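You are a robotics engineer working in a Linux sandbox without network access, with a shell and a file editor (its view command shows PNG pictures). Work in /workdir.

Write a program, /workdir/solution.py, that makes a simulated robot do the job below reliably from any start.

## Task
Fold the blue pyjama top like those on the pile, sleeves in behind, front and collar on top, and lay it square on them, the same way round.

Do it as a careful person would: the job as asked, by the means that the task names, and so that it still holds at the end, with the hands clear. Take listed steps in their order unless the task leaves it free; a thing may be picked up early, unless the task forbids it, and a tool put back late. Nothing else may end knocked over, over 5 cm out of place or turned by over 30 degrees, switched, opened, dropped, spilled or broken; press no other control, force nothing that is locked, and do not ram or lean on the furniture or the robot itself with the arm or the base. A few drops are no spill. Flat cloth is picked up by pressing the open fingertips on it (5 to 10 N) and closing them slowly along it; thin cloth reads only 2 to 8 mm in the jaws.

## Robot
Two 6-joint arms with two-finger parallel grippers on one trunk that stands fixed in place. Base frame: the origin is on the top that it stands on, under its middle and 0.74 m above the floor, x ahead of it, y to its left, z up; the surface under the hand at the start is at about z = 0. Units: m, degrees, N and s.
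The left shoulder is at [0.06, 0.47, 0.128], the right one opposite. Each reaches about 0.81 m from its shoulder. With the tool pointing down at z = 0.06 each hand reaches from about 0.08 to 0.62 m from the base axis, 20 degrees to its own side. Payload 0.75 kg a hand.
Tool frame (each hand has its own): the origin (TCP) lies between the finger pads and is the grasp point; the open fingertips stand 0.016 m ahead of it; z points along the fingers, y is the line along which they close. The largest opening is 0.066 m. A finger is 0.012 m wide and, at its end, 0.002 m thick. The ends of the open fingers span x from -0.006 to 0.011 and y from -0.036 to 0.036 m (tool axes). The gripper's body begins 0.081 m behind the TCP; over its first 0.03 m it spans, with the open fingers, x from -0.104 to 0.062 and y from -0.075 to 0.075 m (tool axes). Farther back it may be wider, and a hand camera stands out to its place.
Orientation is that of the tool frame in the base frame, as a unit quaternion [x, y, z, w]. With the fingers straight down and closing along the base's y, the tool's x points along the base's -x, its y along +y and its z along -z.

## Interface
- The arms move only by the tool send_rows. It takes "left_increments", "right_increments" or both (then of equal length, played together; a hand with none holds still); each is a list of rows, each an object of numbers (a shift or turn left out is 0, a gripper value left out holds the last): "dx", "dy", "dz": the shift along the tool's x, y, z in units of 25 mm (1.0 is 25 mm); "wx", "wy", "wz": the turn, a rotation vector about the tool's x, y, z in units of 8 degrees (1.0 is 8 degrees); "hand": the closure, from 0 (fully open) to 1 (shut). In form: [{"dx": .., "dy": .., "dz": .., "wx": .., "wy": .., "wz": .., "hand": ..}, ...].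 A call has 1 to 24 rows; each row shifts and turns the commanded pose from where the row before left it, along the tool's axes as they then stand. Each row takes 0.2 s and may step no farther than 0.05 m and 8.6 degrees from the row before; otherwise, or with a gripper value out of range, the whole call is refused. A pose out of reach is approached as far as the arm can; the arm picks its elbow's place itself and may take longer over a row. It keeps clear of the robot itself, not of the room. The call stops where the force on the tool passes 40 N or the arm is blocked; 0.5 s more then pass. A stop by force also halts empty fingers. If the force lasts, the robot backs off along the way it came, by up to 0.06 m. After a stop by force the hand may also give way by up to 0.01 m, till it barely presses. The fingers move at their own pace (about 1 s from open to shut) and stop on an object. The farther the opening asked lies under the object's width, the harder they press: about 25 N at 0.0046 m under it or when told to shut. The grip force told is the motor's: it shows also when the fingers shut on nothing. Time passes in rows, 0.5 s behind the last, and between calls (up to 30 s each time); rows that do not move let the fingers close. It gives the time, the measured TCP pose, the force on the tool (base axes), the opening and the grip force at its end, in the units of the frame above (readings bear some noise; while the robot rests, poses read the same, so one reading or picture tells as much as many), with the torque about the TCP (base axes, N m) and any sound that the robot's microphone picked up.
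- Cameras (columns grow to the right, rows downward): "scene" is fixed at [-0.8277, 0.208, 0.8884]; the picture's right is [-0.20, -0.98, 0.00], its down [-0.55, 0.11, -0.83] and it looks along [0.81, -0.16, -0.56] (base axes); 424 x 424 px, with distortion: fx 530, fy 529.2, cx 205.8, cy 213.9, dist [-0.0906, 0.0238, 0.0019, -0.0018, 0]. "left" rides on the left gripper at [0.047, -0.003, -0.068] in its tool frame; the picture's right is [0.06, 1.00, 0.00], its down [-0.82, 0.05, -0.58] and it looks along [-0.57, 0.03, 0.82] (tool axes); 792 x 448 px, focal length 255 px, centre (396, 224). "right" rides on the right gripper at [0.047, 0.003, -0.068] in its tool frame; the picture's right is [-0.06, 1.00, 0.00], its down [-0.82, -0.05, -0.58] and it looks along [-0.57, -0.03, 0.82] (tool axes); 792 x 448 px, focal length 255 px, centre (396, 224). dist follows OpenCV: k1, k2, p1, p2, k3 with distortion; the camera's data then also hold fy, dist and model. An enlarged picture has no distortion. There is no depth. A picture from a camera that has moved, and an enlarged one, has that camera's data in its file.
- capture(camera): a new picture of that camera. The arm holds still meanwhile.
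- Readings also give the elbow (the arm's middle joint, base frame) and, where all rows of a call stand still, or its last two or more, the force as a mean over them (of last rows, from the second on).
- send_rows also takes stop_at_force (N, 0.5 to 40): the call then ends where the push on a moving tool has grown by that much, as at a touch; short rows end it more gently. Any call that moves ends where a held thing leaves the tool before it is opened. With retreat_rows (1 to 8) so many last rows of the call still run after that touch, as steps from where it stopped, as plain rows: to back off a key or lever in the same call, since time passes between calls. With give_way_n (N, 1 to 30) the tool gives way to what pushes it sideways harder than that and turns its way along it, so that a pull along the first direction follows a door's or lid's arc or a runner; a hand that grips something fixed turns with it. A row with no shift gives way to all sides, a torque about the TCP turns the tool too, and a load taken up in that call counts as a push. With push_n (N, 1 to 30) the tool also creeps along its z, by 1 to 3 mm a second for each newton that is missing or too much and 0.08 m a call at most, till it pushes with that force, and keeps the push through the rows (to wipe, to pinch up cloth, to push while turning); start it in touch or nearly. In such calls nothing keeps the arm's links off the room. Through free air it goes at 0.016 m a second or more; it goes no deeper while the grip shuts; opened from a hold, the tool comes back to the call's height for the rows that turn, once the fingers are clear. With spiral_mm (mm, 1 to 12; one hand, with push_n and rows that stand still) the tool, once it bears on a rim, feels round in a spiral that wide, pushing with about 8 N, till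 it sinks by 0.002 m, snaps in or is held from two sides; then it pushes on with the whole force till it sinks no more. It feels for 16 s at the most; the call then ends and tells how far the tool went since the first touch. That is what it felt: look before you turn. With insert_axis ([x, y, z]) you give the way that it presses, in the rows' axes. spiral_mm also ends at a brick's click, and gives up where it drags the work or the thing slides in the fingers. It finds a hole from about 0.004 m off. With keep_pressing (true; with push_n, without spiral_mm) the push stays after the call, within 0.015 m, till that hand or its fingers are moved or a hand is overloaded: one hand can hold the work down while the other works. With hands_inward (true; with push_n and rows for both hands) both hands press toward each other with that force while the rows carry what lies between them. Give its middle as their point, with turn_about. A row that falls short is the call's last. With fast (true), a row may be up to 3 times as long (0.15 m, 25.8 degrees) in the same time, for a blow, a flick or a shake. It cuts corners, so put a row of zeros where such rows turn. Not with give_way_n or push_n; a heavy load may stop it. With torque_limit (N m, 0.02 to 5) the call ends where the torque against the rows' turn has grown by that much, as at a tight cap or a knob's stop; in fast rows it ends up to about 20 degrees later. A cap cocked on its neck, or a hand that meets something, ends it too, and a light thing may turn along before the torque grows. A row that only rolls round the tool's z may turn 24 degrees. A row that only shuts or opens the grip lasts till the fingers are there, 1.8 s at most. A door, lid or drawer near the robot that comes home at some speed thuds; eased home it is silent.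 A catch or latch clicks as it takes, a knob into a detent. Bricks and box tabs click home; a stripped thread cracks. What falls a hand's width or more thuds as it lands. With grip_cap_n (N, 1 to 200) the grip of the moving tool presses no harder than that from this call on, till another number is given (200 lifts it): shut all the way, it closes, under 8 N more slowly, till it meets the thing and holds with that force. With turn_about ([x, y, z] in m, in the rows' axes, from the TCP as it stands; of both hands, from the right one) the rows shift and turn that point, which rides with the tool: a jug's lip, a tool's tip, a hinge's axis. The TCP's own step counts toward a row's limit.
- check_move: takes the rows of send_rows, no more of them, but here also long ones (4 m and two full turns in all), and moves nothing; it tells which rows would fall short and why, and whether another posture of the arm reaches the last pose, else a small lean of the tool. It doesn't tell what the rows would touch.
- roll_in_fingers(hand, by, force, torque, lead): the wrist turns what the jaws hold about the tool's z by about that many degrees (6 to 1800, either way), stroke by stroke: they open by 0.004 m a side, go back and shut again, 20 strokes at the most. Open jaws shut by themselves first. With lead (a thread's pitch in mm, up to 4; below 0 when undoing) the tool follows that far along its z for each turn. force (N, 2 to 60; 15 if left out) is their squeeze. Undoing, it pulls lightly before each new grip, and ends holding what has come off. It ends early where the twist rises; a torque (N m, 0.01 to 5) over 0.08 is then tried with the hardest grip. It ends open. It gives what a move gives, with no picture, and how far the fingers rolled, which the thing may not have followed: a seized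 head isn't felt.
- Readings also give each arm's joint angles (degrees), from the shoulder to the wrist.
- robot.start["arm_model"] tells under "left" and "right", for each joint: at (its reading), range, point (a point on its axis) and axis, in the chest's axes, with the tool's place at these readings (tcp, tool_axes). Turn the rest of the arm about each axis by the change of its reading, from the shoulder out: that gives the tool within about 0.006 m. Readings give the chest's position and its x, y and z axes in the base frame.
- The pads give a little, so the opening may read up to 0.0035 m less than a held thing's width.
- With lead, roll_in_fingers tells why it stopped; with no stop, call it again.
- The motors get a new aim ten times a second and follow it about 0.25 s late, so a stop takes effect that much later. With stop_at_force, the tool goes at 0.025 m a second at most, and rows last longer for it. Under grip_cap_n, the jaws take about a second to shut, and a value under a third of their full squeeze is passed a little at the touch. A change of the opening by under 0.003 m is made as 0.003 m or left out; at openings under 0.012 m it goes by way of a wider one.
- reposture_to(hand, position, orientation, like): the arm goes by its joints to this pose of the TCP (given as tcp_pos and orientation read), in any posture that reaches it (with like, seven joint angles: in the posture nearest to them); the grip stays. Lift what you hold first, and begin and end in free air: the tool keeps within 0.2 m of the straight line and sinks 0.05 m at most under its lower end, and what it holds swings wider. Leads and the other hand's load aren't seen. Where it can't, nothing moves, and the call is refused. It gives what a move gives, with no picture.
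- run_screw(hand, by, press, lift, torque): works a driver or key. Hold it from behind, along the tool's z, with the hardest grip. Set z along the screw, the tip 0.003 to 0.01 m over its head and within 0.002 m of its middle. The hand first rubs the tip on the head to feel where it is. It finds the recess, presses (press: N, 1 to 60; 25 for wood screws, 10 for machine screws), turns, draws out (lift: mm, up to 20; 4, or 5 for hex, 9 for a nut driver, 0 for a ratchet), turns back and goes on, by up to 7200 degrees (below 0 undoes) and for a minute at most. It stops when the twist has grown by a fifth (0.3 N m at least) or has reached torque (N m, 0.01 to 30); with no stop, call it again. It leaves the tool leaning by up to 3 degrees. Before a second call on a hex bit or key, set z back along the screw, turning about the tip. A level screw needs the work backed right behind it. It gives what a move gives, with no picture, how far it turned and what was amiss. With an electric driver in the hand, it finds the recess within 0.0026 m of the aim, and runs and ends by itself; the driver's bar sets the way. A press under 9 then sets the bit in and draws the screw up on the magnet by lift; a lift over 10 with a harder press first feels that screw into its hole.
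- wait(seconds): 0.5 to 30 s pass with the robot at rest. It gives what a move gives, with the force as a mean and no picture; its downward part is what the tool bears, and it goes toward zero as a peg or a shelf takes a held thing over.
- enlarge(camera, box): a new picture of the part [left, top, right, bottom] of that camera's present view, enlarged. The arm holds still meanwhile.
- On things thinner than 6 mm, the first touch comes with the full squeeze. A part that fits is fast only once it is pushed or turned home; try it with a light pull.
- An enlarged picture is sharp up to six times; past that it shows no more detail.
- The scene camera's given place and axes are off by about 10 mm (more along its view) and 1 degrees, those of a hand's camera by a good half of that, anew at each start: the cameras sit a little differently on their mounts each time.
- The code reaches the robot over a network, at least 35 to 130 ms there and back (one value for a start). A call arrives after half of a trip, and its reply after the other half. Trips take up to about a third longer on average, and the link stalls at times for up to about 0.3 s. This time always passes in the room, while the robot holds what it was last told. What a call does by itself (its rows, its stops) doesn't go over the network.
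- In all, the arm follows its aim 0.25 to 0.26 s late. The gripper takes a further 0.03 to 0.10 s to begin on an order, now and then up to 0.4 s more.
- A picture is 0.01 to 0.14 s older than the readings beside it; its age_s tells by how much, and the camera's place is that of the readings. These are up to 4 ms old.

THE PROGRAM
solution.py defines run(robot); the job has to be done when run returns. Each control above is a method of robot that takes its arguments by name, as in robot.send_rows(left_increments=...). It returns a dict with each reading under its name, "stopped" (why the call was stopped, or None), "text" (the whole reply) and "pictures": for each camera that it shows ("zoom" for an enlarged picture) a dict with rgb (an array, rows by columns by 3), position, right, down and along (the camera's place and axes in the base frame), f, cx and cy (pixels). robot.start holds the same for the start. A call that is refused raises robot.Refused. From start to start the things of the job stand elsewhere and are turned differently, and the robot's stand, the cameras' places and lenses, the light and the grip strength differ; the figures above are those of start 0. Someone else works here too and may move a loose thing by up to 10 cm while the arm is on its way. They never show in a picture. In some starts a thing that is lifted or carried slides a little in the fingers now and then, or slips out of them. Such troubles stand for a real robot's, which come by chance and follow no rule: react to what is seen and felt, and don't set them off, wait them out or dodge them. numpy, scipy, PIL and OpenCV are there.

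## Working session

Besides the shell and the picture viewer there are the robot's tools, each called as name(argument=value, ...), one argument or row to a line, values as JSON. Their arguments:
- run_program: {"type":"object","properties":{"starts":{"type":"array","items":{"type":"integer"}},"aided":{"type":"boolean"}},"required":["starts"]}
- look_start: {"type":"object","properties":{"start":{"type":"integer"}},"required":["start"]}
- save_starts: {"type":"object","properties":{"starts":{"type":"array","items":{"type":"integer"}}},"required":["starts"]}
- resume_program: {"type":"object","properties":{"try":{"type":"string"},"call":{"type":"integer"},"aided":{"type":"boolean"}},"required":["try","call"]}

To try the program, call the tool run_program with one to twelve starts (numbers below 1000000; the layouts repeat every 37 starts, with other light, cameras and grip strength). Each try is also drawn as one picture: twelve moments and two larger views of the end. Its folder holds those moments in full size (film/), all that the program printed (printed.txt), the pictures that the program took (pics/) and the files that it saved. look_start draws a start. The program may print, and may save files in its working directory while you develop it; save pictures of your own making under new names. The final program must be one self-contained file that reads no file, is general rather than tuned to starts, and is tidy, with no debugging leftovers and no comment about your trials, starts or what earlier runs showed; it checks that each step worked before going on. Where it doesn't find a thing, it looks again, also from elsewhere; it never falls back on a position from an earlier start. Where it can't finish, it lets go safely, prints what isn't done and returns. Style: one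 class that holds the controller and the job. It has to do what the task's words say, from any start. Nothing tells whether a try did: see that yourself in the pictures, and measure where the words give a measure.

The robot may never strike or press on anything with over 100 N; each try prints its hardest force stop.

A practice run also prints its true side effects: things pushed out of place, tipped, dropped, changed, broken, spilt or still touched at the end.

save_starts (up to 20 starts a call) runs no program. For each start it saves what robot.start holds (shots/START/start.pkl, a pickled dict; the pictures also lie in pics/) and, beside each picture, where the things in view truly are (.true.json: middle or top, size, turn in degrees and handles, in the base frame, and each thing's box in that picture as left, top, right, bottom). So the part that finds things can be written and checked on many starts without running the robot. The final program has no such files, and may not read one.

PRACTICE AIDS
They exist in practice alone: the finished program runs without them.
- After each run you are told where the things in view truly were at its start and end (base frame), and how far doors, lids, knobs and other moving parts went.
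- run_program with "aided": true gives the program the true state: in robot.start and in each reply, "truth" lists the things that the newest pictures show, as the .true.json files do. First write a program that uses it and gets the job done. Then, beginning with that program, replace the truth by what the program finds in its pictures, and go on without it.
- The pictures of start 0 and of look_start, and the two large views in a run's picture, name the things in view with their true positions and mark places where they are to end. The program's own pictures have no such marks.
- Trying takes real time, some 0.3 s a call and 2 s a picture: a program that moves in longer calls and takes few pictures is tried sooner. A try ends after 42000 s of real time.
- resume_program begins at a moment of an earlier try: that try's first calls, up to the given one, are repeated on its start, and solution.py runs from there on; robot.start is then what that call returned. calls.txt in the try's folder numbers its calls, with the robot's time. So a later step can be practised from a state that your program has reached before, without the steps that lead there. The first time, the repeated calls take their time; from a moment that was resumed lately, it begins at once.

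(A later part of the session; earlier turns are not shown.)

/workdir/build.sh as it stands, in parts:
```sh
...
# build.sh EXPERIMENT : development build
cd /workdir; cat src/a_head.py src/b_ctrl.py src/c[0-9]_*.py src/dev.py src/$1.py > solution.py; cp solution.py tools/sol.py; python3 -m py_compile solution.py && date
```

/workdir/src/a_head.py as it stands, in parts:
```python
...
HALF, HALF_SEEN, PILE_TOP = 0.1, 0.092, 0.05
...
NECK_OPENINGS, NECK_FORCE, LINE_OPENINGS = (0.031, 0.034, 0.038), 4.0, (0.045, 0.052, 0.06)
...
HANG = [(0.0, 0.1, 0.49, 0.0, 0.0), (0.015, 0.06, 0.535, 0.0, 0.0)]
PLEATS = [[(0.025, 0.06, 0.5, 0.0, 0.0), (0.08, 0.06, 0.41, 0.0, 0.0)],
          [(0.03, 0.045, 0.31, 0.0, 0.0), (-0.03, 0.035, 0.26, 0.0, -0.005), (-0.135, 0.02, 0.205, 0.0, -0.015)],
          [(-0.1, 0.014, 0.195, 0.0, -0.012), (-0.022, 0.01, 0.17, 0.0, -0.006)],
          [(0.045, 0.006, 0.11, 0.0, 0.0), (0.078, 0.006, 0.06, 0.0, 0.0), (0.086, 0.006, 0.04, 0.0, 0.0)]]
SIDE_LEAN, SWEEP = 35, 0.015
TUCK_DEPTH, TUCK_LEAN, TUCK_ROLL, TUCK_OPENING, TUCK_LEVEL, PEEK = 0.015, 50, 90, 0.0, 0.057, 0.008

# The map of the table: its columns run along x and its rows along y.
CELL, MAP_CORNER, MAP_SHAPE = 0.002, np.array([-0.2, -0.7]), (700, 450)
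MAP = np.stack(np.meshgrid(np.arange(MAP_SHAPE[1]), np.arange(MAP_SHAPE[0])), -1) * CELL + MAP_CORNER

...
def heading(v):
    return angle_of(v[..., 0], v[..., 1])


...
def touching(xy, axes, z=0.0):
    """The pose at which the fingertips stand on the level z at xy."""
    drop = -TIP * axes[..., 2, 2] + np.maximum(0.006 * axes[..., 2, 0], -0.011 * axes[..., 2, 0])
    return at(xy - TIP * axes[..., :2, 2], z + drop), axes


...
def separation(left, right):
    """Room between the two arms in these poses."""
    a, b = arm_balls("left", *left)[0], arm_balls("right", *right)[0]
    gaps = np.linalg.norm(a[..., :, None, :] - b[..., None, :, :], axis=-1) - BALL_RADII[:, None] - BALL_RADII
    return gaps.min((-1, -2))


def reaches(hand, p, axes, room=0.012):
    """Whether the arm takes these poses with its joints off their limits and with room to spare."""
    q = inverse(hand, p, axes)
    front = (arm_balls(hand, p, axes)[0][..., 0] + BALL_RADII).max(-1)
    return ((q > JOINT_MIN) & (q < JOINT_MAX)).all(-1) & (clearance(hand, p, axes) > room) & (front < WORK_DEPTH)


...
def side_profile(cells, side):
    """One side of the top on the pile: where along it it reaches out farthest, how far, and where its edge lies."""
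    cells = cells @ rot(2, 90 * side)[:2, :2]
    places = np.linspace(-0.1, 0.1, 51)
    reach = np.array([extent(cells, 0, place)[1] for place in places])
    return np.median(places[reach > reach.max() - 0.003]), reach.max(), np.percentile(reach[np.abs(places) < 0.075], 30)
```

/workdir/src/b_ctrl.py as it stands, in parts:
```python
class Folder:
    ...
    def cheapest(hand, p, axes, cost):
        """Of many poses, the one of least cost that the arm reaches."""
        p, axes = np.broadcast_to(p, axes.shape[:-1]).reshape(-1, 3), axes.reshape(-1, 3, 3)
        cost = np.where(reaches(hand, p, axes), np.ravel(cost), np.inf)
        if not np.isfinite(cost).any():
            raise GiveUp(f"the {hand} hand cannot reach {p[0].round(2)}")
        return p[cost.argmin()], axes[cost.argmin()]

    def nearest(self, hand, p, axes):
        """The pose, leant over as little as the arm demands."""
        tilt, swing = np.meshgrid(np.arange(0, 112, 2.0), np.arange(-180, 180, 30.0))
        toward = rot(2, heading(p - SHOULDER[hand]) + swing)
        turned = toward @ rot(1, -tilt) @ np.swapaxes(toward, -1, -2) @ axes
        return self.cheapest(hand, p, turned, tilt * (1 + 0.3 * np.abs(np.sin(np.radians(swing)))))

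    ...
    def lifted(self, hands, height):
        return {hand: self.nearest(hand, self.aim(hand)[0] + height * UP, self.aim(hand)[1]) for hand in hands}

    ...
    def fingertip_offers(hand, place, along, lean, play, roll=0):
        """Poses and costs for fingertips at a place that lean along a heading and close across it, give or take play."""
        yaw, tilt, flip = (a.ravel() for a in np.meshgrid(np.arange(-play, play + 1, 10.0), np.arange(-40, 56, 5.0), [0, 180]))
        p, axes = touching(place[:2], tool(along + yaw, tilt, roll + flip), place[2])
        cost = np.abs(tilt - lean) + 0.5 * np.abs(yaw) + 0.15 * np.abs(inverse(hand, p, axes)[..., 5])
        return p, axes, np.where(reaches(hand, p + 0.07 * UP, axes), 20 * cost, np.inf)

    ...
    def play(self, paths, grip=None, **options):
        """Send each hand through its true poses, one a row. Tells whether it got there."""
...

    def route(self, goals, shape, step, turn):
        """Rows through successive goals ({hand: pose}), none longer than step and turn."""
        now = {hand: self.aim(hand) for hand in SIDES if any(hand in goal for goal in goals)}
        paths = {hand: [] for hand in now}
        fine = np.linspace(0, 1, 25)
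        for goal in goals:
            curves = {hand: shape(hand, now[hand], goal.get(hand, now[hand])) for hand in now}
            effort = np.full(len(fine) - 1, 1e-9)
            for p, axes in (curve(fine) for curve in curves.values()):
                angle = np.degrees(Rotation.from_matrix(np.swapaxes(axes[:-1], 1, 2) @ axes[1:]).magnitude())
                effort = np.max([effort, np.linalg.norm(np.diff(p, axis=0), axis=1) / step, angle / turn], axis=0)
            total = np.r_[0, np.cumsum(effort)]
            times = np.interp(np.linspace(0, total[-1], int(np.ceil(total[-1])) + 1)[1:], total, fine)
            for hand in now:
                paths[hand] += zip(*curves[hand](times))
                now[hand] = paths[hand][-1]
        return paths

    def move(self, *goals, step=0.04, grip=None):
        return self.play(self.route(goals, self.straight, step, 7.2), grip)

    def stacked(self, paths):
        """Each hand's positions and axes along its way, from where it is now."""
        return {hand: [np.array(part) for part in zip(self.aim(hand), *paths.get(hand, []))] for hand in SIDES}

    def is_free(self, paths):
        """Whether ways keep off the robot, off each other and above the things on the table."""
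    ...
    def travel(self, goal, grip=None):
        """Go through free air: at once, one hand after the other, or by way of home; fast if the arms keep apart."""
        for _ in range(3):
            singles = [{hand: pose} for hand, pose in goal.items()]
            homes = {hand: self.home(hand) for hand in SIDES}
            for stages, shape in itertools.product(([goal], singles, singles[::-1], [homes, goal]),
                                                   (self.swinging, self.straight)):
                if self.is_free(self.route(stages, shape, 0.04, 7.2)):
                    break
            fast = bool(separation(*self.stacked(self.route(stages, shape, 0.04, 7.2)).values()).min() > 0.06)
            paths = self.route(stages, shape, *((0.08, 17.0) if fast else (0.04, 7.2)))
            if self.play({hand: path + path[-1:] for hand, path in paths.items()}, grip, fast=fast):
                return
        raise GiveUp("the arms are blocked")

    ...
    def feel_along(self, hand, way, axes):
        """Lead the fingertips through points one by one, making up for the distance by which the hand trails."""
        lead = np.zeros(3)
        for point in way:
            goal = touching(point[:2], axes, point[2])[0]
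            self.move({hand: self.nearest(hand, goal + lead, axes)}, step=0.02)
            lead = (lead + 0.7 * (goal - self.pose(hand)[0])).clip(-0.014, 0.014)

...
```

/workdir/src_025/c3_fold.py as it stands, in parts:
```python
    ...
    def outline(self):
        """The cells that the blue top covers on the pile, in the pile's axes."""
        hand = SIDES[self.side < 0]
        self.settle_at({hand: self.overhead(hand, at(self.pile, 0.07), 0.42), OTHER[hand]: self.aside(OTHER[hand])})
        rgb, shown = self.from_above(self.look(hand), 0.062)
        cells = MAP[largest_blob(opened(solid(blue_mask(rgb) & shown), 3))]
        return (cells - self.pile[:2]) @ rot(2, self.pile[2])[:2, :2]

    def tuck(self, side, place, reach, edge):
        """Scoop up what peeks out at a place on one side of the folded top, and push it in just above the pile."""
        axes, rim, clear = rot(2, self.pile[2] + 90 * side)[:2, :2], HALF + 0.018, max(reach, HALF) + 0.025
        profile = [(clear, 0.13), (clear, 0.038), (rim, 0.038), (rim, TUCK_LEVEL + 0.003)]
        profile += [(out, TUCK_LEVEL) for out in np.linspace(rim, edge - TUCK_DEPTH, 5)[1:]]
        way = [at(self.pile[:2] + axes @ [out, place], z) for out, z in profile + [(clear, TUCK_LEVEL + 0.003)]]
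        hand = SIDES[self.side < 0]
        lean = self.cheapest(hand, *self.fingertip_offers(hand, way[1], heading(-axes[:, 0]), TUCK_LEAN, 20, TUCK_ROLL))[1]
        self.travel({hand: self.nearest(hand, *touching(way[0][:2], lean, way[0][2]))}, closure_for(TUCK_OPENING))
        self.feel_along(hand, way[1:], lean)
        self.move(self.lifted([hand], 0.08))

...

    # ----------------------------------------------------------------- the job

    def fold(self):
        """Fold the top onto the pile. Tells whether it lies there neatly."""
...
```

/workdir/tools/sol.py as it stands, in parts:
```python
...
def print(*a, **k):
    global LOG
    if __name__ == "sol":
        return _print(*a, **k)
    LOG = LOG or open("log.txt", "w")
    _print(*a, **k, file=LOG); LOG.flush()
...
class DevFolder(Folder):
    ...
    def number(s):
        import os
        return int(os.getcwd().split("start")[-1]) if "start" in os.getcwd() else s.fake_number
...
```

```bash
cd /workdir && python3 - <<'EOF'
def sub(f, a, b, n=1):
    s = open(f).read(); assert s.count(a) >= 1, (f, a); open(f, 'w').write(s.replace(a, b) if n == 0 else s.replace(a, b, n))
A, B, C1, C2, C3 = ('src/' + x for x in ('a_head.py', 'b_ctrl.py', 'c1_push.py', 'c2_spread.py', 'c3_fold.py'))
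s = open(B).read(); i = s.index("            for stages, shape in itertools.product(([goal]"); j = s.index("            if self.play({hand: path + path[-1:]")
s = s[:i] + '''            plans = list(itertools.product(([goal], singles, singles[::-1], [homes, goal]), (self.swinging, self.straight)))
            plan = next((plan for plan in plans if self.is_free(self.route(*plan))), plans[-2])
            fast = bool(separation(*self.stacked(self.route(*plan)).values()).min() > 0.06)
            paths = self.route(*plan, 0.08, 17.0) if fast else self.route(*plan)
''' + s[j:]
open(B, 'w').write(s)
sub(B, "def route(self, goals, shape, step, turn):", "def route(self, goals, shape, step=0.04, turn=7.2):")
sub(B, "self.straight, step, 7.2), grip)", "self.straight, step), grip)")
s = open(A).read(); i = s.index("PLEATS = [["); j = s.index("# The map of the table")
s = s[:i] + '''PLEATS = [[(0.025, 0.06, 0.5, 0.0, 0.0), (0.08, 0.06, 0.41, 0.0, 0.0)],
          [(0.03, 0.045, 0.31, 0.006, 0.0), (-0.03, 0.03, 0.26, 0.012, -0.005), (-0.135, 0.012, 0.205, 0.012, -0.015)],
          [(-0.1, 0.01, 0.195, 0.012, -0.012), (-0.022, 0.008, 0.17, 0.008, -0.004)],
          [(0.045, 0.006, 0.11, 0.004, 0.003), (0.076, 0.006, 0.06, 0.0, 0.006), (0.083, 0.006, 0.042, 0.0, 0.006)]]
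SIDE_LEAN, SWEEP = 35, 0.015

# How far cloth may peek out on each side of the folded top before it is tucked in; how deep, at what height and lean.
PEEKS, TUCK_DEPTH, TUCK_LEVEL, TUCK_LEAN = np.array([0.016, 0.018, 0.016, 0.008]), 0.015, 0.057, 50

''' + s[j:]
open(A, 'w').write(s)
s = open(C3).read(); i = s.index("        lean = self.cheapest(hand, *self.fingertip_offers"); j = s.index("    # ----------------------------------------------------------------- the job")
s = s[:i] + '''        p, leans, cost = self.fingertip_offers(hand, way[1], heading(-axes[:, 0]), TUCK_LEAN, 20, 90)
        if not np.isfinite(cost[reaches(hand, p, leans)]).any():
            return
        lean = self.cheapest(hand, p, leans, cost)[1]
        self.travel({hand: self.nearest(hand, *touching(way[0][:2], lean, way[0][2]))}, 1.0)
        self.feel_along(hand, way[1:], lean)
        self.move(self.lifted([hand], 0.08))

    def neaten(self):
        """Tuck in what peeks out of the folded top, most first. Tells whether it lies square on the pile."""
        strokes = np.array([1, 2, 1, 4])
        while True:
            cells = self.outline()
            if not len(cells):
                return False
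            places, reach, edges = np.transpose([side_profile(cells, side) for side in range(4)])
            peeks = reach - np.maximum(edges, HALF - 0.008)
            excess = (peeks - PEEKS) * (strokes > 0) * (peeks < 0.09)
            if excess.max() <= 0:
                return (peeks < np.maximum(PEEKS, 0.015)).all() and (np.abs(edges - HALF) < 0.025).all()
            side = excess.argmax()
            strokes[side] -= 1
            self.tuck(side, places[side], reach[side], min(edges[side], HALF + 0.005))

''' + s[j:]
open(C3, 'w').write(s)
EOF
cat > src/e20.py <<'EOF'
def tilted(t):
    return dict(PLEATS=[[(a, o, z, tilt * t / 0.012, k) for a, o, z, tilt, k in st] for st in PLEATS])
VARS = [tilted(0.0), tilted(0.012), tilted(0.026)]
STARTS = [226, 223, 227, 231, 255, 263, 232, 225, 238, 269, 240, 246]
PLAN = {n: {**VARS[k % 3], **(dict(NECK_OPENINGS=(0.036, 0.038, 0.04)) if k % 2 == 0 else {})} for k, n in enumerate(STARTS)}
def experiment(f):
    V = PLAN.get(f.number(), {}); globals().update(V); print(V); f.tag = "heap"
    n = []; tuck = DevFolder.tuck
    DevFolder.tuck = lambda s, *a: (n.append(1), tuck(s, *a))
    print("NEAT", f.fold())
    if n: f.finish()
EOF
./build.sh e20; cat tools/t12.py; time python3 tools/t12.py 0 4 9 10 33
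```

```text
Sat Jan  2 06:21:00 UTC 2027
"""Dry run of spread, align, fold and tuck for reach. env V verbose, VAR variant index"""
import sys,os,time; sys.path.insert(0,'/workdir/tools')
from fake import *; from tr import truth
import cv2; from sol import *
os.makedirs('/tmp/w',exist_ok=True); os.chdir('/tmp/w'); rnd=np.random.default_rng(int(os.environ.get('SEED',1)))
if os.environ.get('VAR'): sol.__dict__.update(sol.VARS[int(os.environ['VAR'])])
for k in [int(a) for a in sys.argv[1:]] or range(37):
    r=Fake(k); f=sol.DevFolder(r); L=[]; sol.print=lambda *a,**k:L.append(' '.join(map(str,a))); T=truth(k); f.scene=f.both=f.keep=lambda *a:None; f.save=lambda *a:None; f.white={h:np.full(3,200,"f4") for h in SIDES}
    f.side=1 if T['pink']['centre'][1]>0 else -1; f.edge=min(.56,{5:.37,33:.362,22:.42,4:.416}.get(k,.5)) if f.side>0 else .56
    f.pile=np.r_[T['pink']['centre'][:2],T['pink']['yaw']]
    m=np.zeros(sol.MAP_SHAPE,'u1'); c=np.array(T['blue']['own_corners'])[:2,:2]; cv2.line(m,*[tuple(to_cell(p).astype(int).tolist()) for p in c],1,15); f.cloth=m>0
    f.travel({h:f.home(h) for h in sol.SIDES}); y=-.115*f.side; toward=-f.side*(-1 if os.environ.get('FLIP') else 1); stage='survey'; t0=time.time()
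    try:
        for centre in (np.array([.3,-.08*f.side]),MAP[f.cloth].mean(0).clip([.2,-.2],[.3,.2]),np.array([.3,y])):
            for inner in SIDES: f.settle_at({h:f.overlook(h,centre+np.array([0,SIGN[h]*(.08 if h==inner else .31)])) for h in SIDES})
        stage='spread'
        f.spread(toward); f.pile=f.stand()+rnd.uniform(-1,1,3)*[.02,.02,10]; x=(0.25 if toward>0 else min(.41,f.edge-.0)); stage='align'
        a=(0 if toward>0 else 180)+rnd.uniform(-5,5); top=dict(origin=np.array([x+rnd.uniform(-.02,.02),y-f.side*rnd.uniform(.035,.06)]),axes=rot(2,a)[:2,:2],length=.232,star=.06)
        f.travel({h:f.home(h) for h in sol.SIDES}); f.align(top); stage='fold'
        top['origin']=top['origin']+.032*top['axes'][:,0]; top["length"]=.2; top["star"]=.088
        f.travel({h:f.home(h) for h in sol.SIDES}); f.fold_onto_pile(top); stage='look'; h=SIDES[f.side<0]; o=f.overhead(h,at(f.pile,.07),.42)
        for sd in (1,3):
            for pl in (-.07,.07):
                f.settle_at({h:o,OTHER[h]:f.aside(OTHER[h])})
                try: f.tuck(sd,pl,.125,.1)
                except sol.GiveUp as e: L.append(f'!! tuck {sd} {pl}')
        if hasattr(sol,'pat'): sol.pat(f)
        stage='ok'
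    except sol.GiveUp as e: stage+=repr(e)
    if os.environ.get("V"): print(*L,sep="\n")
    print(k,f.side,stage,f.pile,'t',round(r.st['t']),'cpu',round(time.time()-t0),[l for l in L if '!!' in l][:5],sorted(r.warn)[:1])
0 -1 ok [ 0.26  -0.187 -7.117] t 151 cpu 6 [] []
4 1 ok [  0.273   0.201 180.992] t 153 cpu 6 [] []
9 1 ok [  0.253   0.217 176.064] t 153 cpu 5 [] []
10 -1 ok [ 0.248 -0.215  5.007] t 156 cpu 6 [] []
33 1 ok [  0.26    0.214 180.825] t 153 cpu 5 [] []
real	0m29.116s
user	0m25.745s
sys	0m2.295s
```

```bash
cd /workdir && sed -i 's/for sd in (1,3):/for sd in range(4):/' tools/t12.py && V=1 python3 tools/t12.py 0 4 10 33 | grep -E "tips|TUCK|^[0-9]" | cut -c1-190
```

```text
TUCK [ 0.    -0.07   0.125  0.1  ]
      tips [(-24, 239, 34), (-26, 208, 42), (-26, 210, 64), (-26, 200, 59), (-25, 192, 58), (-25, 183, 57), (-24, 176, 57), (-26, 245, 55)] lean 35.0
TUCK [0.    0.07  0.125 0.1  ]
      tips [(-165, 232, 31), (-166, 200, 42), (-166, 203, 65), (-166, 193, 60), (-165, 185, 58), (-164, 177, 57), (-164, 169, 57), (-165, 238, 53)] lean 30.0
TUCK [ 1.    -0.07   0.125  0.1  ]
      tips [(-241, 147, 30), (-210, 153, 42), (-212, 151, 66), (-202, 152, 60), (-194, 153, 58), (-186, 153, 57), (-178, 153, 57), (-246, 146, 53)] lean 15.0
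TUCK [1.    0.07  0.125 0.1  ]
      tips [(-233, 8, 30), (-204, 13, 42), (-205, 11, 65), (-195, 13, 60), (-187, 13, 58), (-179, 13, 57), (-171, 13, 57), (-238, 6, 54)] lean 25.0
TUCK [ 2.    -0.07   0.125  0.1  ]
      tips [(-148, -66, 32), (-153, -34, 40), (-157, -36, 67), (-153, -25, 56), (-153, -17, 57), (-154, -9, 57), (-155, -1, 57), (-155, -70, 56)] lean 50.0
TUCK [2.    0.07  0.125 0.1  ]
      tips [(-8, -58, 34), (-13, -27, 39), (-17, -29, 64), (-14, -18, 56), (-13, -10, 57), (-15, -2, 57), (-15, 6, 57), (-15, -63, 59)] lean 50.0
TUCK [ 3.    -0.07   0.125  0.1  ]
      tips [(67, 22, 32), (31, 25, 38), (29, 26, 65), (24, 22, 56), (14, 23, 57), (7, 22, 57), (-1, 22, 57), (69, 20, 59)] lean 25.0
TUCK [3.    0.07  0.125 0.1  ]
      tips [(59, 161, 31), (25, 166, 40), (23, 167, 66), (16, 162, 56), (8, 164, 56), (0, 162, 57), (-8, 161, 55), (59, 161, 62)] lean 50.0
0 -1 ok [ 0.26  -0.187 -7.117] t 208 cpu 7 [] []
TUCK [ 0.    -0.07   0.125  0.1  ]
      tips [(56, 16, 37), (58, -14, 40), (54, -13, 64), (60, -23, 56), (62, -31, 57), (62, -39, 57), (63, -47, 57), (48, 19, 59)] lean 50.0
TUCK [0.    0.07  0.125 0.1  ]
      tips [(-82, -3, 32), (-80, -36, 40), (-84, -35, 67), (-78, -44, 56), (-77, -53, 57), (-76, -61, 57), (-75, -69, 57), (-90, -2, 57)] lean 50.0
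TUCK [ 1.    -0.07   0.125  0.1  ]
      tips [(-149, -93, 27), (-119, -92, 41), (-123, -91, 68), (-112, -90, 58), (-103, -89, 56), (-95, -87, 57), (-88, -86, 57), (-155, -93, 54)] lean 30.0
TUCK [1.    0.07  0.125 0.1  ]
      tips [(-127, -233, 26), (-98, -229, 41), (-100, -230, 65), (-90, -228, 60), (-82, -227, 58), (-74, -225, 57), (-66, -224, 57), (-134, -232, 53)] lean 20.0
TUCK [ 2.    -0.07   0.125  0.1  ]
      tips [(-36, -299, 27), (-45, -268, 41), (-44, -270, 65), (-46, -260, 60), (-46, -252, 58), (-47, -244, 57), (-49, -236, 57), (-36, -304, 53)] lean 30.0
TUCK [2.    0.07  0.125 0.1  ]
      tips [(103, -276, 30), (94, -247, 41), (95, -250, 68), (93, -239, 58), (92, -229, 56), (90, -222, 57), (89, -214, 57), (102, -282, 55)] lean 30.0
TUCK [ 3.    -0.07   0.125  0.1  ]
      tips [(167, -184, 33), (135, -193, 40), (135, -196, 66), (126, -193, 56), (118, -197, 58), (110, -195, 56), (102, -199, 56), (168, -189, 63)] lean 50.0
TUCK [3.    0.07  0.125 0.1  ]
      tips [(145, -45, 33), (113, -56, 38), (112, -58, 64), (105, -55, 56), (96, -58, 57), (88, -58, 57), (80, -59, 57), (146, -43, 61)] lean 35.0
4 1 ok [  0.273   0.201 180.992] t 208 cpu 7 [] []
TUCK [ 0.    -0.07   0.125  0.1  ]
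      tips [(102, 161, 34), (81, 137, 42), (83, 139, 64), (77, 130, 59), (73, 124, 58), (68, 117, 57), (64, 110, 57), (103, 167, 55)] lean 35.0
TUCK [0.    0.07  0.125 0.1  ]
      tips [(-15, 238, 31), (-36, 213, 42), (-35, 215, 65), (-41, 206, 60), (-45, 199, 58), (-50, 192, 57), (-53, 186, 57), (-14, 243, 54)] lean 35.0
TUCK [ 1.    -0.07   0.125  0.1  ]
      tips [(-128, 214, 30), (-100, 200, 42), (-102, 200, 65), (-94, 195, 60), (-87, 191, 58), (-80, 186, 57), (-74, 181, 57), (-133, 216, 53)] lean 20.0
TUCK [1.    0.07  0.125 0.1  ]
      tips [(-203, 96, 30), (-177, 83, 41), (-179, 83, 65), (-170, 78, 60), (-163, 74, 58), (-156, 69, 57), (-150, 64, 57), (-208, 98, 54)] lean 25.0
TUCK [ 2.    -0.07   0.125  0.1  ]
      tips [(-178, -13, 32), (-163, 16, 40), (-167, 16, 67), (-158, 23, 56), (-153, 30, 57), (-149, 37, 57), (-145, 43, 57), (-185, -13, 56)] lean 50.0
TUCK [2.    0.07  0.125 0.1  ]
      tips [(-59, -89, 34), (-45, -61, 39), (-49, -60, 64), (-41, -54, 56), (-35, -47, 57), (-32, -40, 57), (-28, -33, 57), (-68, -88, 59)] lean 50.0
TUCK [ 3.    -0.07   0.125  0.1  ]
      tips [(48, -68, 32), (21, -44, 38), (20, -42, 65), (13, -43, 56), (6, -36, 57), (-1, -33, 57), (-7, -29, 57), (48, -71, 59)] lean 25.0
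TUCK [3.    0.07  0.125 0.1  ]
      tips [(122, 50, 31), (98, 74, 40), (98, 75, 66), (89, 75, 56), (83, 82, 57), (75, 84, 56), (69, 90, 56), (124, 52, 62)] lean 50.0
10 -1 ok [ 0.253 -0.193 -3.936] t 211 cpu 6 [] []
TUCK [ 0.    -0.07   0.125  0.1  ]
      tips [(11, -13, 37), (10, -43, 40), (6, -41, 64), (10, -52, 57), (12, -60, 56), (11, -68, 57), (11, -76, 57), (4, -7, 59)] lean 50.0
TUCK [0.    0.07  0.125 0.1  ]
      tips [(-128, -18, 32), (-130, -51, 40), (-133, -49, 67), (-129, -59, 56), (-129, -68, 57), (-129, -76, 57), (-128, -83, 57), (-135, -15, 56)] lean 50.0
TUCK [ 1.    -0.07   0.125  0.1  ]
      tips [(-204, -100, 27), (-175, -102, 41), (-179, -100, 68), (-167, -101, 58), (-158, -100, 56), (-151, -100, 57), (-143, -99, 57), (-210, -100, 54)] lean 30.0
TUCK [1.    0.07  0.125 0.1  ]
      tips [(-198, -240, 26), (-168, -242, 41), (-171, -241, 69), (-160, -241, 58), (-151, -240, 56), (-143, -240, 57), (-135, -239, 57), (-203, -239, 53)] lean 25.0
TUCK [ 2.    -0.07   0.125  0.1  ]
      tips [(-113, -316, 27), (-119, -285, 41), (-119, -289, 69), (-119, -277, 58), (-119, -268, 56), (-120, -260, 57), (-120, -252, 57), (-115, -322, 54)] lean 45.0
TUCK [2.    0.07  0.125 0.1  ]
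      tips [(26, -308, 30), (21, -278, 40), (21, -282, 67), (21, -270, 58), (21, -261, 56), (20, -253, 57), (20, -245, 57), (25, -314, 55)] lean 45.0
TUCK [ 3.    -0.07   0.125  0.1  ]
      tips [(100, -223, 33), (68, -230, 40), (67, -232, 65), (59, -228, 56), (51, -231, 57), (42, -229, 57), (34, -231, 56), (101, -226, 62)] lean 50.0
TUCK [3.    0.07  0.125 0.1  ]
      tips [(96, -85, 33), (58, -88, 38), (56, -89, 64), (50, -89, 57), (44, -89, 56), (35, -89, 56), (27, -90, 57), (99, -87, 62)] lean 25.0
33 1 ok [  0.23    0.195 185.007] t 211 cpu 6 [] []
```

run_program(
  starts=[226,223,227,231,255,263,232,225,238,269,240,246],
  aided=true,
)

```text
start 226: the program ran to its end; ended at 329 s after 270 calls; force stops 0; side effects: pyjama pile was pushed out of place; picture: runs/027_start226/film.png
truly, at the start (base frame, m): blue pyjama top middle [0.194, -0.155, 0.028], its own corners (two of the hem, then the upper outer ends) [[0.165, -0.246, 0.004], [0.163, -0.036, 0.002], [0.203, -0.14, 0.001], [0.217, -0.154, 0.001]], the middle of its top edge [0.127, -0.119, 0.002], 15% lying open; folded pink pyjama top middle [0.132, 0.214, 0.039], turned 82.0 degrees; folded green pyjama top middle [0.122, 0.203, 0.013], turned 79.0 degrees
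truly, at the end (base frame, m): blue pyjama top middle [0.264, 0.219, 0.068], its own corners (two of the hem, then the upper outer ends) [[0.326, 0.253, 0.056], [0.247, 0.26, 0.057], [0.2, 0.15, 0.053], [0.306, 0.127, 0.053]], the middle of its top edge [0.252, 0.107, 0.058], 22% lying open
truly, parts that move: dial turns from 0 (shut) to 355 (open) degrees: 0 at the start, 0 to 0 on the way, 0 at the end

start 223: the program ran to its end; ended at 399 s after 317 calls; force stops 0; side effects: pyjama pile was pushed out of place; picture: runs/027_start223/film.png
truly, at the start (base frame, m): blue pyjama top middle [0.333, -0.177, 0.028], its own corners (two of the hem, then the upper outer ends) [[0.315, -0.271, 0.004], [0.288, -0.063, 0.002], [0.341, -0.161, 0.001], [0.356, -0.173, 0.001]], the middle of its top edge [0.262, -0.15, 0.002], 16% lying open; folded pink pyjama top middle [0.292, 0.268, 0.039], turned 69.0 degrees; folded green pyjama top middle [0.278, 0.261, 0.013], turned 66.0 degrees
truly, at the end (base frame, m): blue pyjama top middle [0.261, 0.216, 0.065], its own corners (two of the hem, then the upper outer ends) [[0.29, 0.256, 0.055], [0.244, 0.245, 0.055], [0.216, 0.163, 0.063], [0.331, 0.14, 0.053]], the middle of its top edge [0.266, 0.12, 0.058], 24% lying open
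truly, parts that move: dial turns from 0 (shut) to 355 (open) degrees: 0 at the start, 0 to 0 on the way, 0 at the end

start 227: the program ran to its end; ended at 351 s after 291 calls; force stops 0; side effects: pyjama pile was pushed out of place; picture: runs/027_start227/film.png
truly, at the start (base frame, m): blue pyjama top middle [0.138, -0.219, 0.028], its own corners (two of the hem, then the upper outer ends) [[0.1, -0.307, 0.004], [0.118, -0.098, 0.002], [0.149, -0.205, 0.001], [0.161, -0.22, 0.001]], the middle of its top edge [0.075, -0.177, 0.002], 16% lying open; folded pink pyjama top middle [0.195, 0.204, 0.039], turned 72.0 degrees; folded green pyjama top middle [0.181, 0.197, 0.013], turned 69.0 degrees
truly, at the end (base frame, m): blue pyjama top middle [0.237, 0.215, 0.067], its own corners (two of the hem, then the upper outer ends) [[0.282, 0.221, 0.055], [0.213, 0.252, 0.066], [0.173, 0.132, 0.053], [0.336, 0.146, 0.053]], the middle of its top edge [0.24, 0.104, 0.059], 24% lying open
truly, parts that move: dial turns from 0 (shut) to 355 (open) degrees: 0 at the start, 0 to 0 on the way, 0 at the end

start 231: the program ran to its end; ended at 362 s after 300 calls; force stops 0; side effects: pyjama pile was pushed out of place; picture: runs/027_start231/film.png
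truly, at the start (base frame, m): blue pyjama top middle [0.273, -0.069, 0.028], its own corners (two of the hem, then the upper outer ends) [[0.263, -0.164, 0.004], [0.219, 0.041, 0.002], [0.279, -0.053, 0.001], [0.296, -0.063, 0.001]], the middle of its top edge [0.2, -0.048, 0.002], 16% lying open; folded pink pyjama top middle [0.197, 0.237, 0.039], turned 111.0 degrees; folded green pyjama top middle [0.208, 0.217, 0.013], turned 108.0 degrees
truly, at the end (base frame, m): blue pyjama top middle [0.257, 0.215, 0.066], its own corners (two of the hem, then the upper outer ends) [[0.317, 0.214, 0.055], [0.228, 0.249, 0.058], [0.196, 0.154, 0.053], [0.289, 0.115, 0.053]], the middle of its top edge [0.239, 0.104, 0.059], 21% lying open
truly, parts that move: dial turns from 0 (shut) to 355 (open) degrees: 0 at the start, 0 to 0 on the way, 0 at the end

start 255: the program ran to its end; ended at 452 s after 369 calls; force stops 0; side effects: pyjama pile was pushed out of place; picture: runs/027_start255/film.png
truly, at the start (base frame, m): blue pyjama top middle [0.142, -0.128, 0.028], its own corners (two of the hem, then the upper outer ends) [[0.104, -0.216, 0.004], [0.122, -0.007, 0.002], [0.152, -0.114, 0.001], [0.165, -0.129, 0.001]], the middle of its top edge [0.079, -0.086, 0.002], 15% lying open
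truly, at the end (base frame, m): blue pyjama top middle [0.224, 0.203, 0.066], its own corners (two of the hem, then the upper outer ends) [[0.253, 0.176, 0.058], [0.175, 0.247, 0.053], [0.175, 0.135, 0.053], [0.308, 0.12, 0.053]], the middle of its top edge [0.223, 0.098, 0.058], 24% lying open

start 263: the program ran to its end; ended at 343 s after 284 calls; force stops 0; side effects: pyjama pile was pushed out of place; picture: runs/027_start263/film.png
truly, at the start (base frame, m): blue pyjama top middle [0.194, -0.155, 0.028], its own corners (two of the hem, then the upper outer ends) [[0.165, -0.246, 0.004], [0.163, -0.036, 0.002], [0.203, -0.14, 0.001], [0.217, -0.154, 0.001]], the middle of its top edge [0.127, -0.119, 0.002], 15% lying open; folded pink pyjama top middle [0.132, 0.214, 0.039], turned 82.0 degrees; folded green pyjama top middle [0.122, 0.203, 0.013], turned 79.0 degrees
truly, at the end (base frame, m): blue pyjama top middle [0.259, 0.213, 0.068], its own corners (two of the hem, then the upper outer ends) [[0.309, 0.235, 0.055], [0.231, 0.193, 0.067], [0.212, 0.152, 0.053], [0.327, 0.14, 0.053]], the middle of its top edge [0.258, 0.1, 0.06], 23% lying open
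truly, parts that move: dial turns from 0 (shut) to 355 (open) degrees: 0 at the start, 0 to 0 on the way, 0 at the end

start 232: the program ran to its end; ended at 308 s after 265 calls; force stops 0; side effects: pyjama pile was pushed out of place; picture: runs/027_start232/film.png
truly, at the start (base frame, m): blue pyjama top middle [0.174, 0.05, 0.028], its own corners (two of the hem, then the upper outer ends) [[0.204, 0.141, 0.004], [0.205, -0.069, 0.002], [0.165, 0.035, 0.001], [0.151, 0.049, 0.001]], the middle of its top edge [0.241, 0.014, 0.002], 16% lying open; dial middle [0.548, -0.64, 0.048], turned to 0.0 degrees (shut 0.0, open 355.0); kitchen timer middle [0.548, -0.64, 0.017], turned -105.0 degrees; folded pink pyjama top middle [0.206, -0.266, 0.039], turned -61.0 degrees; folded green pyjama top middle [0.199, -0.246, 0.013], turned -64.0 degrees
truly, at the end (base frame, m): blue pyjama top middle [0.283, -0.236, 0.067], its own corners (two of the hem, then the upper outer ends) [[0.255, -0.219, 0.056], [0.326, -0.29, 0.053], [0.333, -0.167, 0.056], [0.223, -0.142, 0.053]], the middle of its top edge [0.276, -0.128, 0.059], 21% lying open; dial middle [0.548, -0.64, 0.048], turned to 0.0 degrees (shut 0.0, open 355.0); kitchen timer middle [0.548, -0.64, 0.017], turned -105.0 degrees; folded pink pyjama top middle [0.271, -0.225, 0.039], turned 3.0 degrees
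truly, parts that move: dial turns from 0 (shut) to 355 (open) degrees: 0 at the start, 0 to 0 on the way, 0 at the end

start 225: the program ran to its end; ended at 306 s after 256 calls; force stops 0; side effects: pyjama pile was pushed out of place; picture: runs/027_start225/film.png
truly, at the start (base frame, m): blue pyjama top middle [0.177, 0.206, 0.028], its own corners (two of the hem, then the upper outer ends) [[0.148, 0.297, 0.004], [0.272, 0.127, 0.002], [0.178, 0.188, 0.001], [0.159, 0.191, 0.001]], the middle of its top edge [0.253, 0.215, 0.002], 15% lying open; dial middle [0.548, -0.54, 0.048], turned to 0.0 degrees (shut 0.0, open 355.0); kitchen timer middle [0.548, -0.54, 0.017], turned -105.0 degrees; folded pink pyjama top middle [0.23, -0.298, 0.039], turned -103.0 degrees; folded green pyjama top middle [0.242, -0.288, 0.013], turned -105.0 degrees
truly, at the end (base frame, m): blue pyjama top middle [0.273, -0.197, 0.07], its own corners (two of the hem, then the upper outer ends) [[0.255, -0.149, 0.057], [0.322, -0.247, 0.053], [0.325, -0.133, 0.056], [0.205, -0.151, 0.061]], the middle of its top edge [0.25, -0.11, 0.066], 20% lying open; folded pink pyjama top middle [0.266, -0.191, 0.039], turned 7.0 degrees; folded green pyjama top middle [0.254, -0.201, 0.013], turned 2.0 degrees
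truly, parts that move: dial turns from 0 (shut) to 355 (open) degrees: 0 at the start, 0 to 0 on the way, 0 at the end

start 238: the program ran to its end; ended at 325 s after 276 calls; force stops 0; side effects: pyjama pile was pushed out of place; picture: runs/027_start238/film.png
truly, at the start (base frame, m): blue pyjama top middle [0.157, 0.157, 0.028], its own corners (two of the hem, then the upper outer ends) [[0.205, 0.239, 0.004], [0.162, 0.034, 0.002], [0.145, 0.144, 0.001], [0.134, 0.16, 0.001]], the middle of its top edge [0.215, 0.107, 0.002], 16% lying open; dial middle [0.548, -0.54, 0.048], turned to 0.0 degrees (shut 0.0, open 355.0); kitchen timer middle [0.548, -0.54, 0.017], turned -105.0 degrees; folded pink pyjama top middle [0.234, -0.289, 0.039], turned -92.0 degrees; folded green pyjama top middle [0.24, -0.276, 0.013], turned -95.0 degrees
truly, at the end (base frame, m): blue pyjama top middle [0.27, -0.218, 0.067], its own corners (two of the hem, then the upper outer ends) [[0.217, -0.15, 0.055], [0.303, -0.282, 0.054], [0.325, -0.155, 0.055], [0.215, -0.134, 0.054]], the middle of its top edge [0.267, -0.111, 0.057], 21% lying open; dial middle [0.548, -0.54, 0.048], turned to 0.0 degrees (shut 0.0, open 355.0); kitchen timer middle [0.548, -0.54, 0.017], turned -105.0 degrees
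truly, parts that move: dial turns from 0 (shut) to 355 (open) degrees: 0 at the start, 0 to 0 on the way, 0 at the end

start 269: the program ran to its end; ended at 367 s after 323 calls; force stops 0; side effects: pyjama pile was pushed out of place; picture: runs/027_start269/film.png
truly, at the start (base frame, m): blue pyjama top middle [0.174, 0.05, 0.028], its own corners (two of the hem, then the upper outer ends) [[0.204, 0.141, 0.004], [0.205, -0.069, 0.002], [0.165, 0.035, 0.001], [0.151, 0.049, 0.001]], the middle of its top edge [0.241, 0.014, 0.002], 16% lying open; dial middle [0.548, -0.64, 0.048], turned to 0.0 degrees (shut 0.0, open 355.0); kitchen timer middle [0.548, -0.64, 0.017], turned -105.0 degrees; folded pink pyjama top middle [0.206, -0.266, 0.039], turned -61.0 degrees; folded green pyjama top middle [0.199, -0.246, 0.013], turned -64.0 degrees
truly, at the end (base frame, m): blue pyjama top middle [0.282, -0.227, 0.066], its own corners (two of the hem, then the upper outer ends) [[0.287, -0.176, 0.056], [0.319, -0.263, 0.057], [0.352, -0.169, 0.053], [0.236, -0.128, 0.053]], the middle of its top edge [0.298, -0.122, 0.059], 23% lying open; dial middle [0.548, -0.64, 0.048], turned to 0.0 degrees (shut 0.0, open 355.0); kitchen timer middle [0.548, -0.64, 0.017], turned -105.0 degrees
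truly, parts that move: dial turns from 0 (shut) to 355 (open) degrees: 0 at the start, 0 to 0 on the way, 0 at the end

start 240: the program ran to its end; ended at 375 s after 314 calls; force stops 0; side effects: pyjama pile was pushed out of place; picture: runs/027_start240/film.png
truly, at the start (base frame, m): blue pyjama top middle [0.151, 0.181, 0.028], its own corners (two of the hem, then the upper outer ends) [[0.16, 0.276, 0.004], [0.206, 0.072, 0.002], [0.145, 0.165, 0.001], [0.128, 0.175, 0.001]], the middle of its top edge [0.224, 0.16, 0.002], 15% lying open; dial middle [0.548, -0.54, 0.048], turned to 0.0 degrees (shut 0.0, open 355.0); kitchen timer middle [0.548, -0.54, 0.017], turned -105.0 degrees; folded pink pyjama top middle [0.138, -0.242, 0.039], turned -75.0 degrees; folded green pyjama top middle [0.129, -0.223, 0.013], turned -78.0 degrees
truly, at the end (base frame, m): blue pyjama top middle [0.326, 0.058, 0.015], its own corners (two of the hem, then the upper outer ends) [[0.256, 0.459, 0.007], [0.363, -0.246, 0.042], [0.321, -0.12, 0.029], [0.357, 0.181, 0.001]], the middle of its top edge [0.368, 0.011, 0.002], 62% lying open; folded pink pyjama top middle [0.264, -0.212, 0.039], turned -6.0 degrees; folded green pyjama top middle [0.252, -0.205, 0.013], turned -7.0 degrees
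truly, parts that move: dial turns from 0 (shut) to 355 (open) degrees: 0 at the start, 0 to 0 on the way, 0 at the end
42, in experiment
    print("NEAT", f.fold())
                  ~~~~~~^^
  File "solution.py", line 1254, in fold
    top = self.lay_out()
  File "solution.py", line 1139, in lay_out
    raise GiveUp("the blue top does not come to lie flat")
<run_path>.GiveUp: the blue top does not come to lie flat

start 246: the program ran to its end; ended at 345 s after 300 calls; force stops 0; side effects: pyjama pile was pushed out of place; picture: runs/027_start246/film.png
truly, at the start (base frame, m): blue pyjama top middle [0.176, 0.076, 0.028], its own corners (two of the hem, then the upper outer ends) [[0.178, 0.172, 0.004], [0.24, -0.028, 0.002], [0.171, 0.06, 0.001], [0.154, 0.068, 0.001]], the middle of its top edge [0.25, 0.061, 0.002], 15% lying open; dial middle [0.548, -0.64, 0.048], turned to 0.0 degrees (shut 0.0, open 355.0); kitchen timer middle [0.548, -0.64, 0.017], turned -105.0 degrees; folded pink pyjama top middle [0.255, -0.26, 0.039], turned -111.0 degrees; folded green pyjama top middle [0.269, -0.253, 0.013], turned -114.0 degrees
truly, at the end (base frame, m): blue pyjama top middle [0.274, -0.237, 0.066], its own corners (two of the hem, then the upper outer ends) [[0.225, -0.25, 0.055], [0.316, -0.284, 0.053], [0.314, -0.155, 0.054], [0.221, -0.159, 0.053]], the middle of its top edge [0.254, -0.123, 0.057], 22% lying open; dial middle [0.548, -0.64, 0.048], turned to 0.0 degrees (shut 0.0, open 355.0); kitchen timer middle [0.548, -0.64, 0.017], turned -105.0 degrees
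truly, parts that move: dial turns from 0 (shut) to 355 (open) degrees: 0 at the start, 0 to 0 on the way, 0 at the end
```

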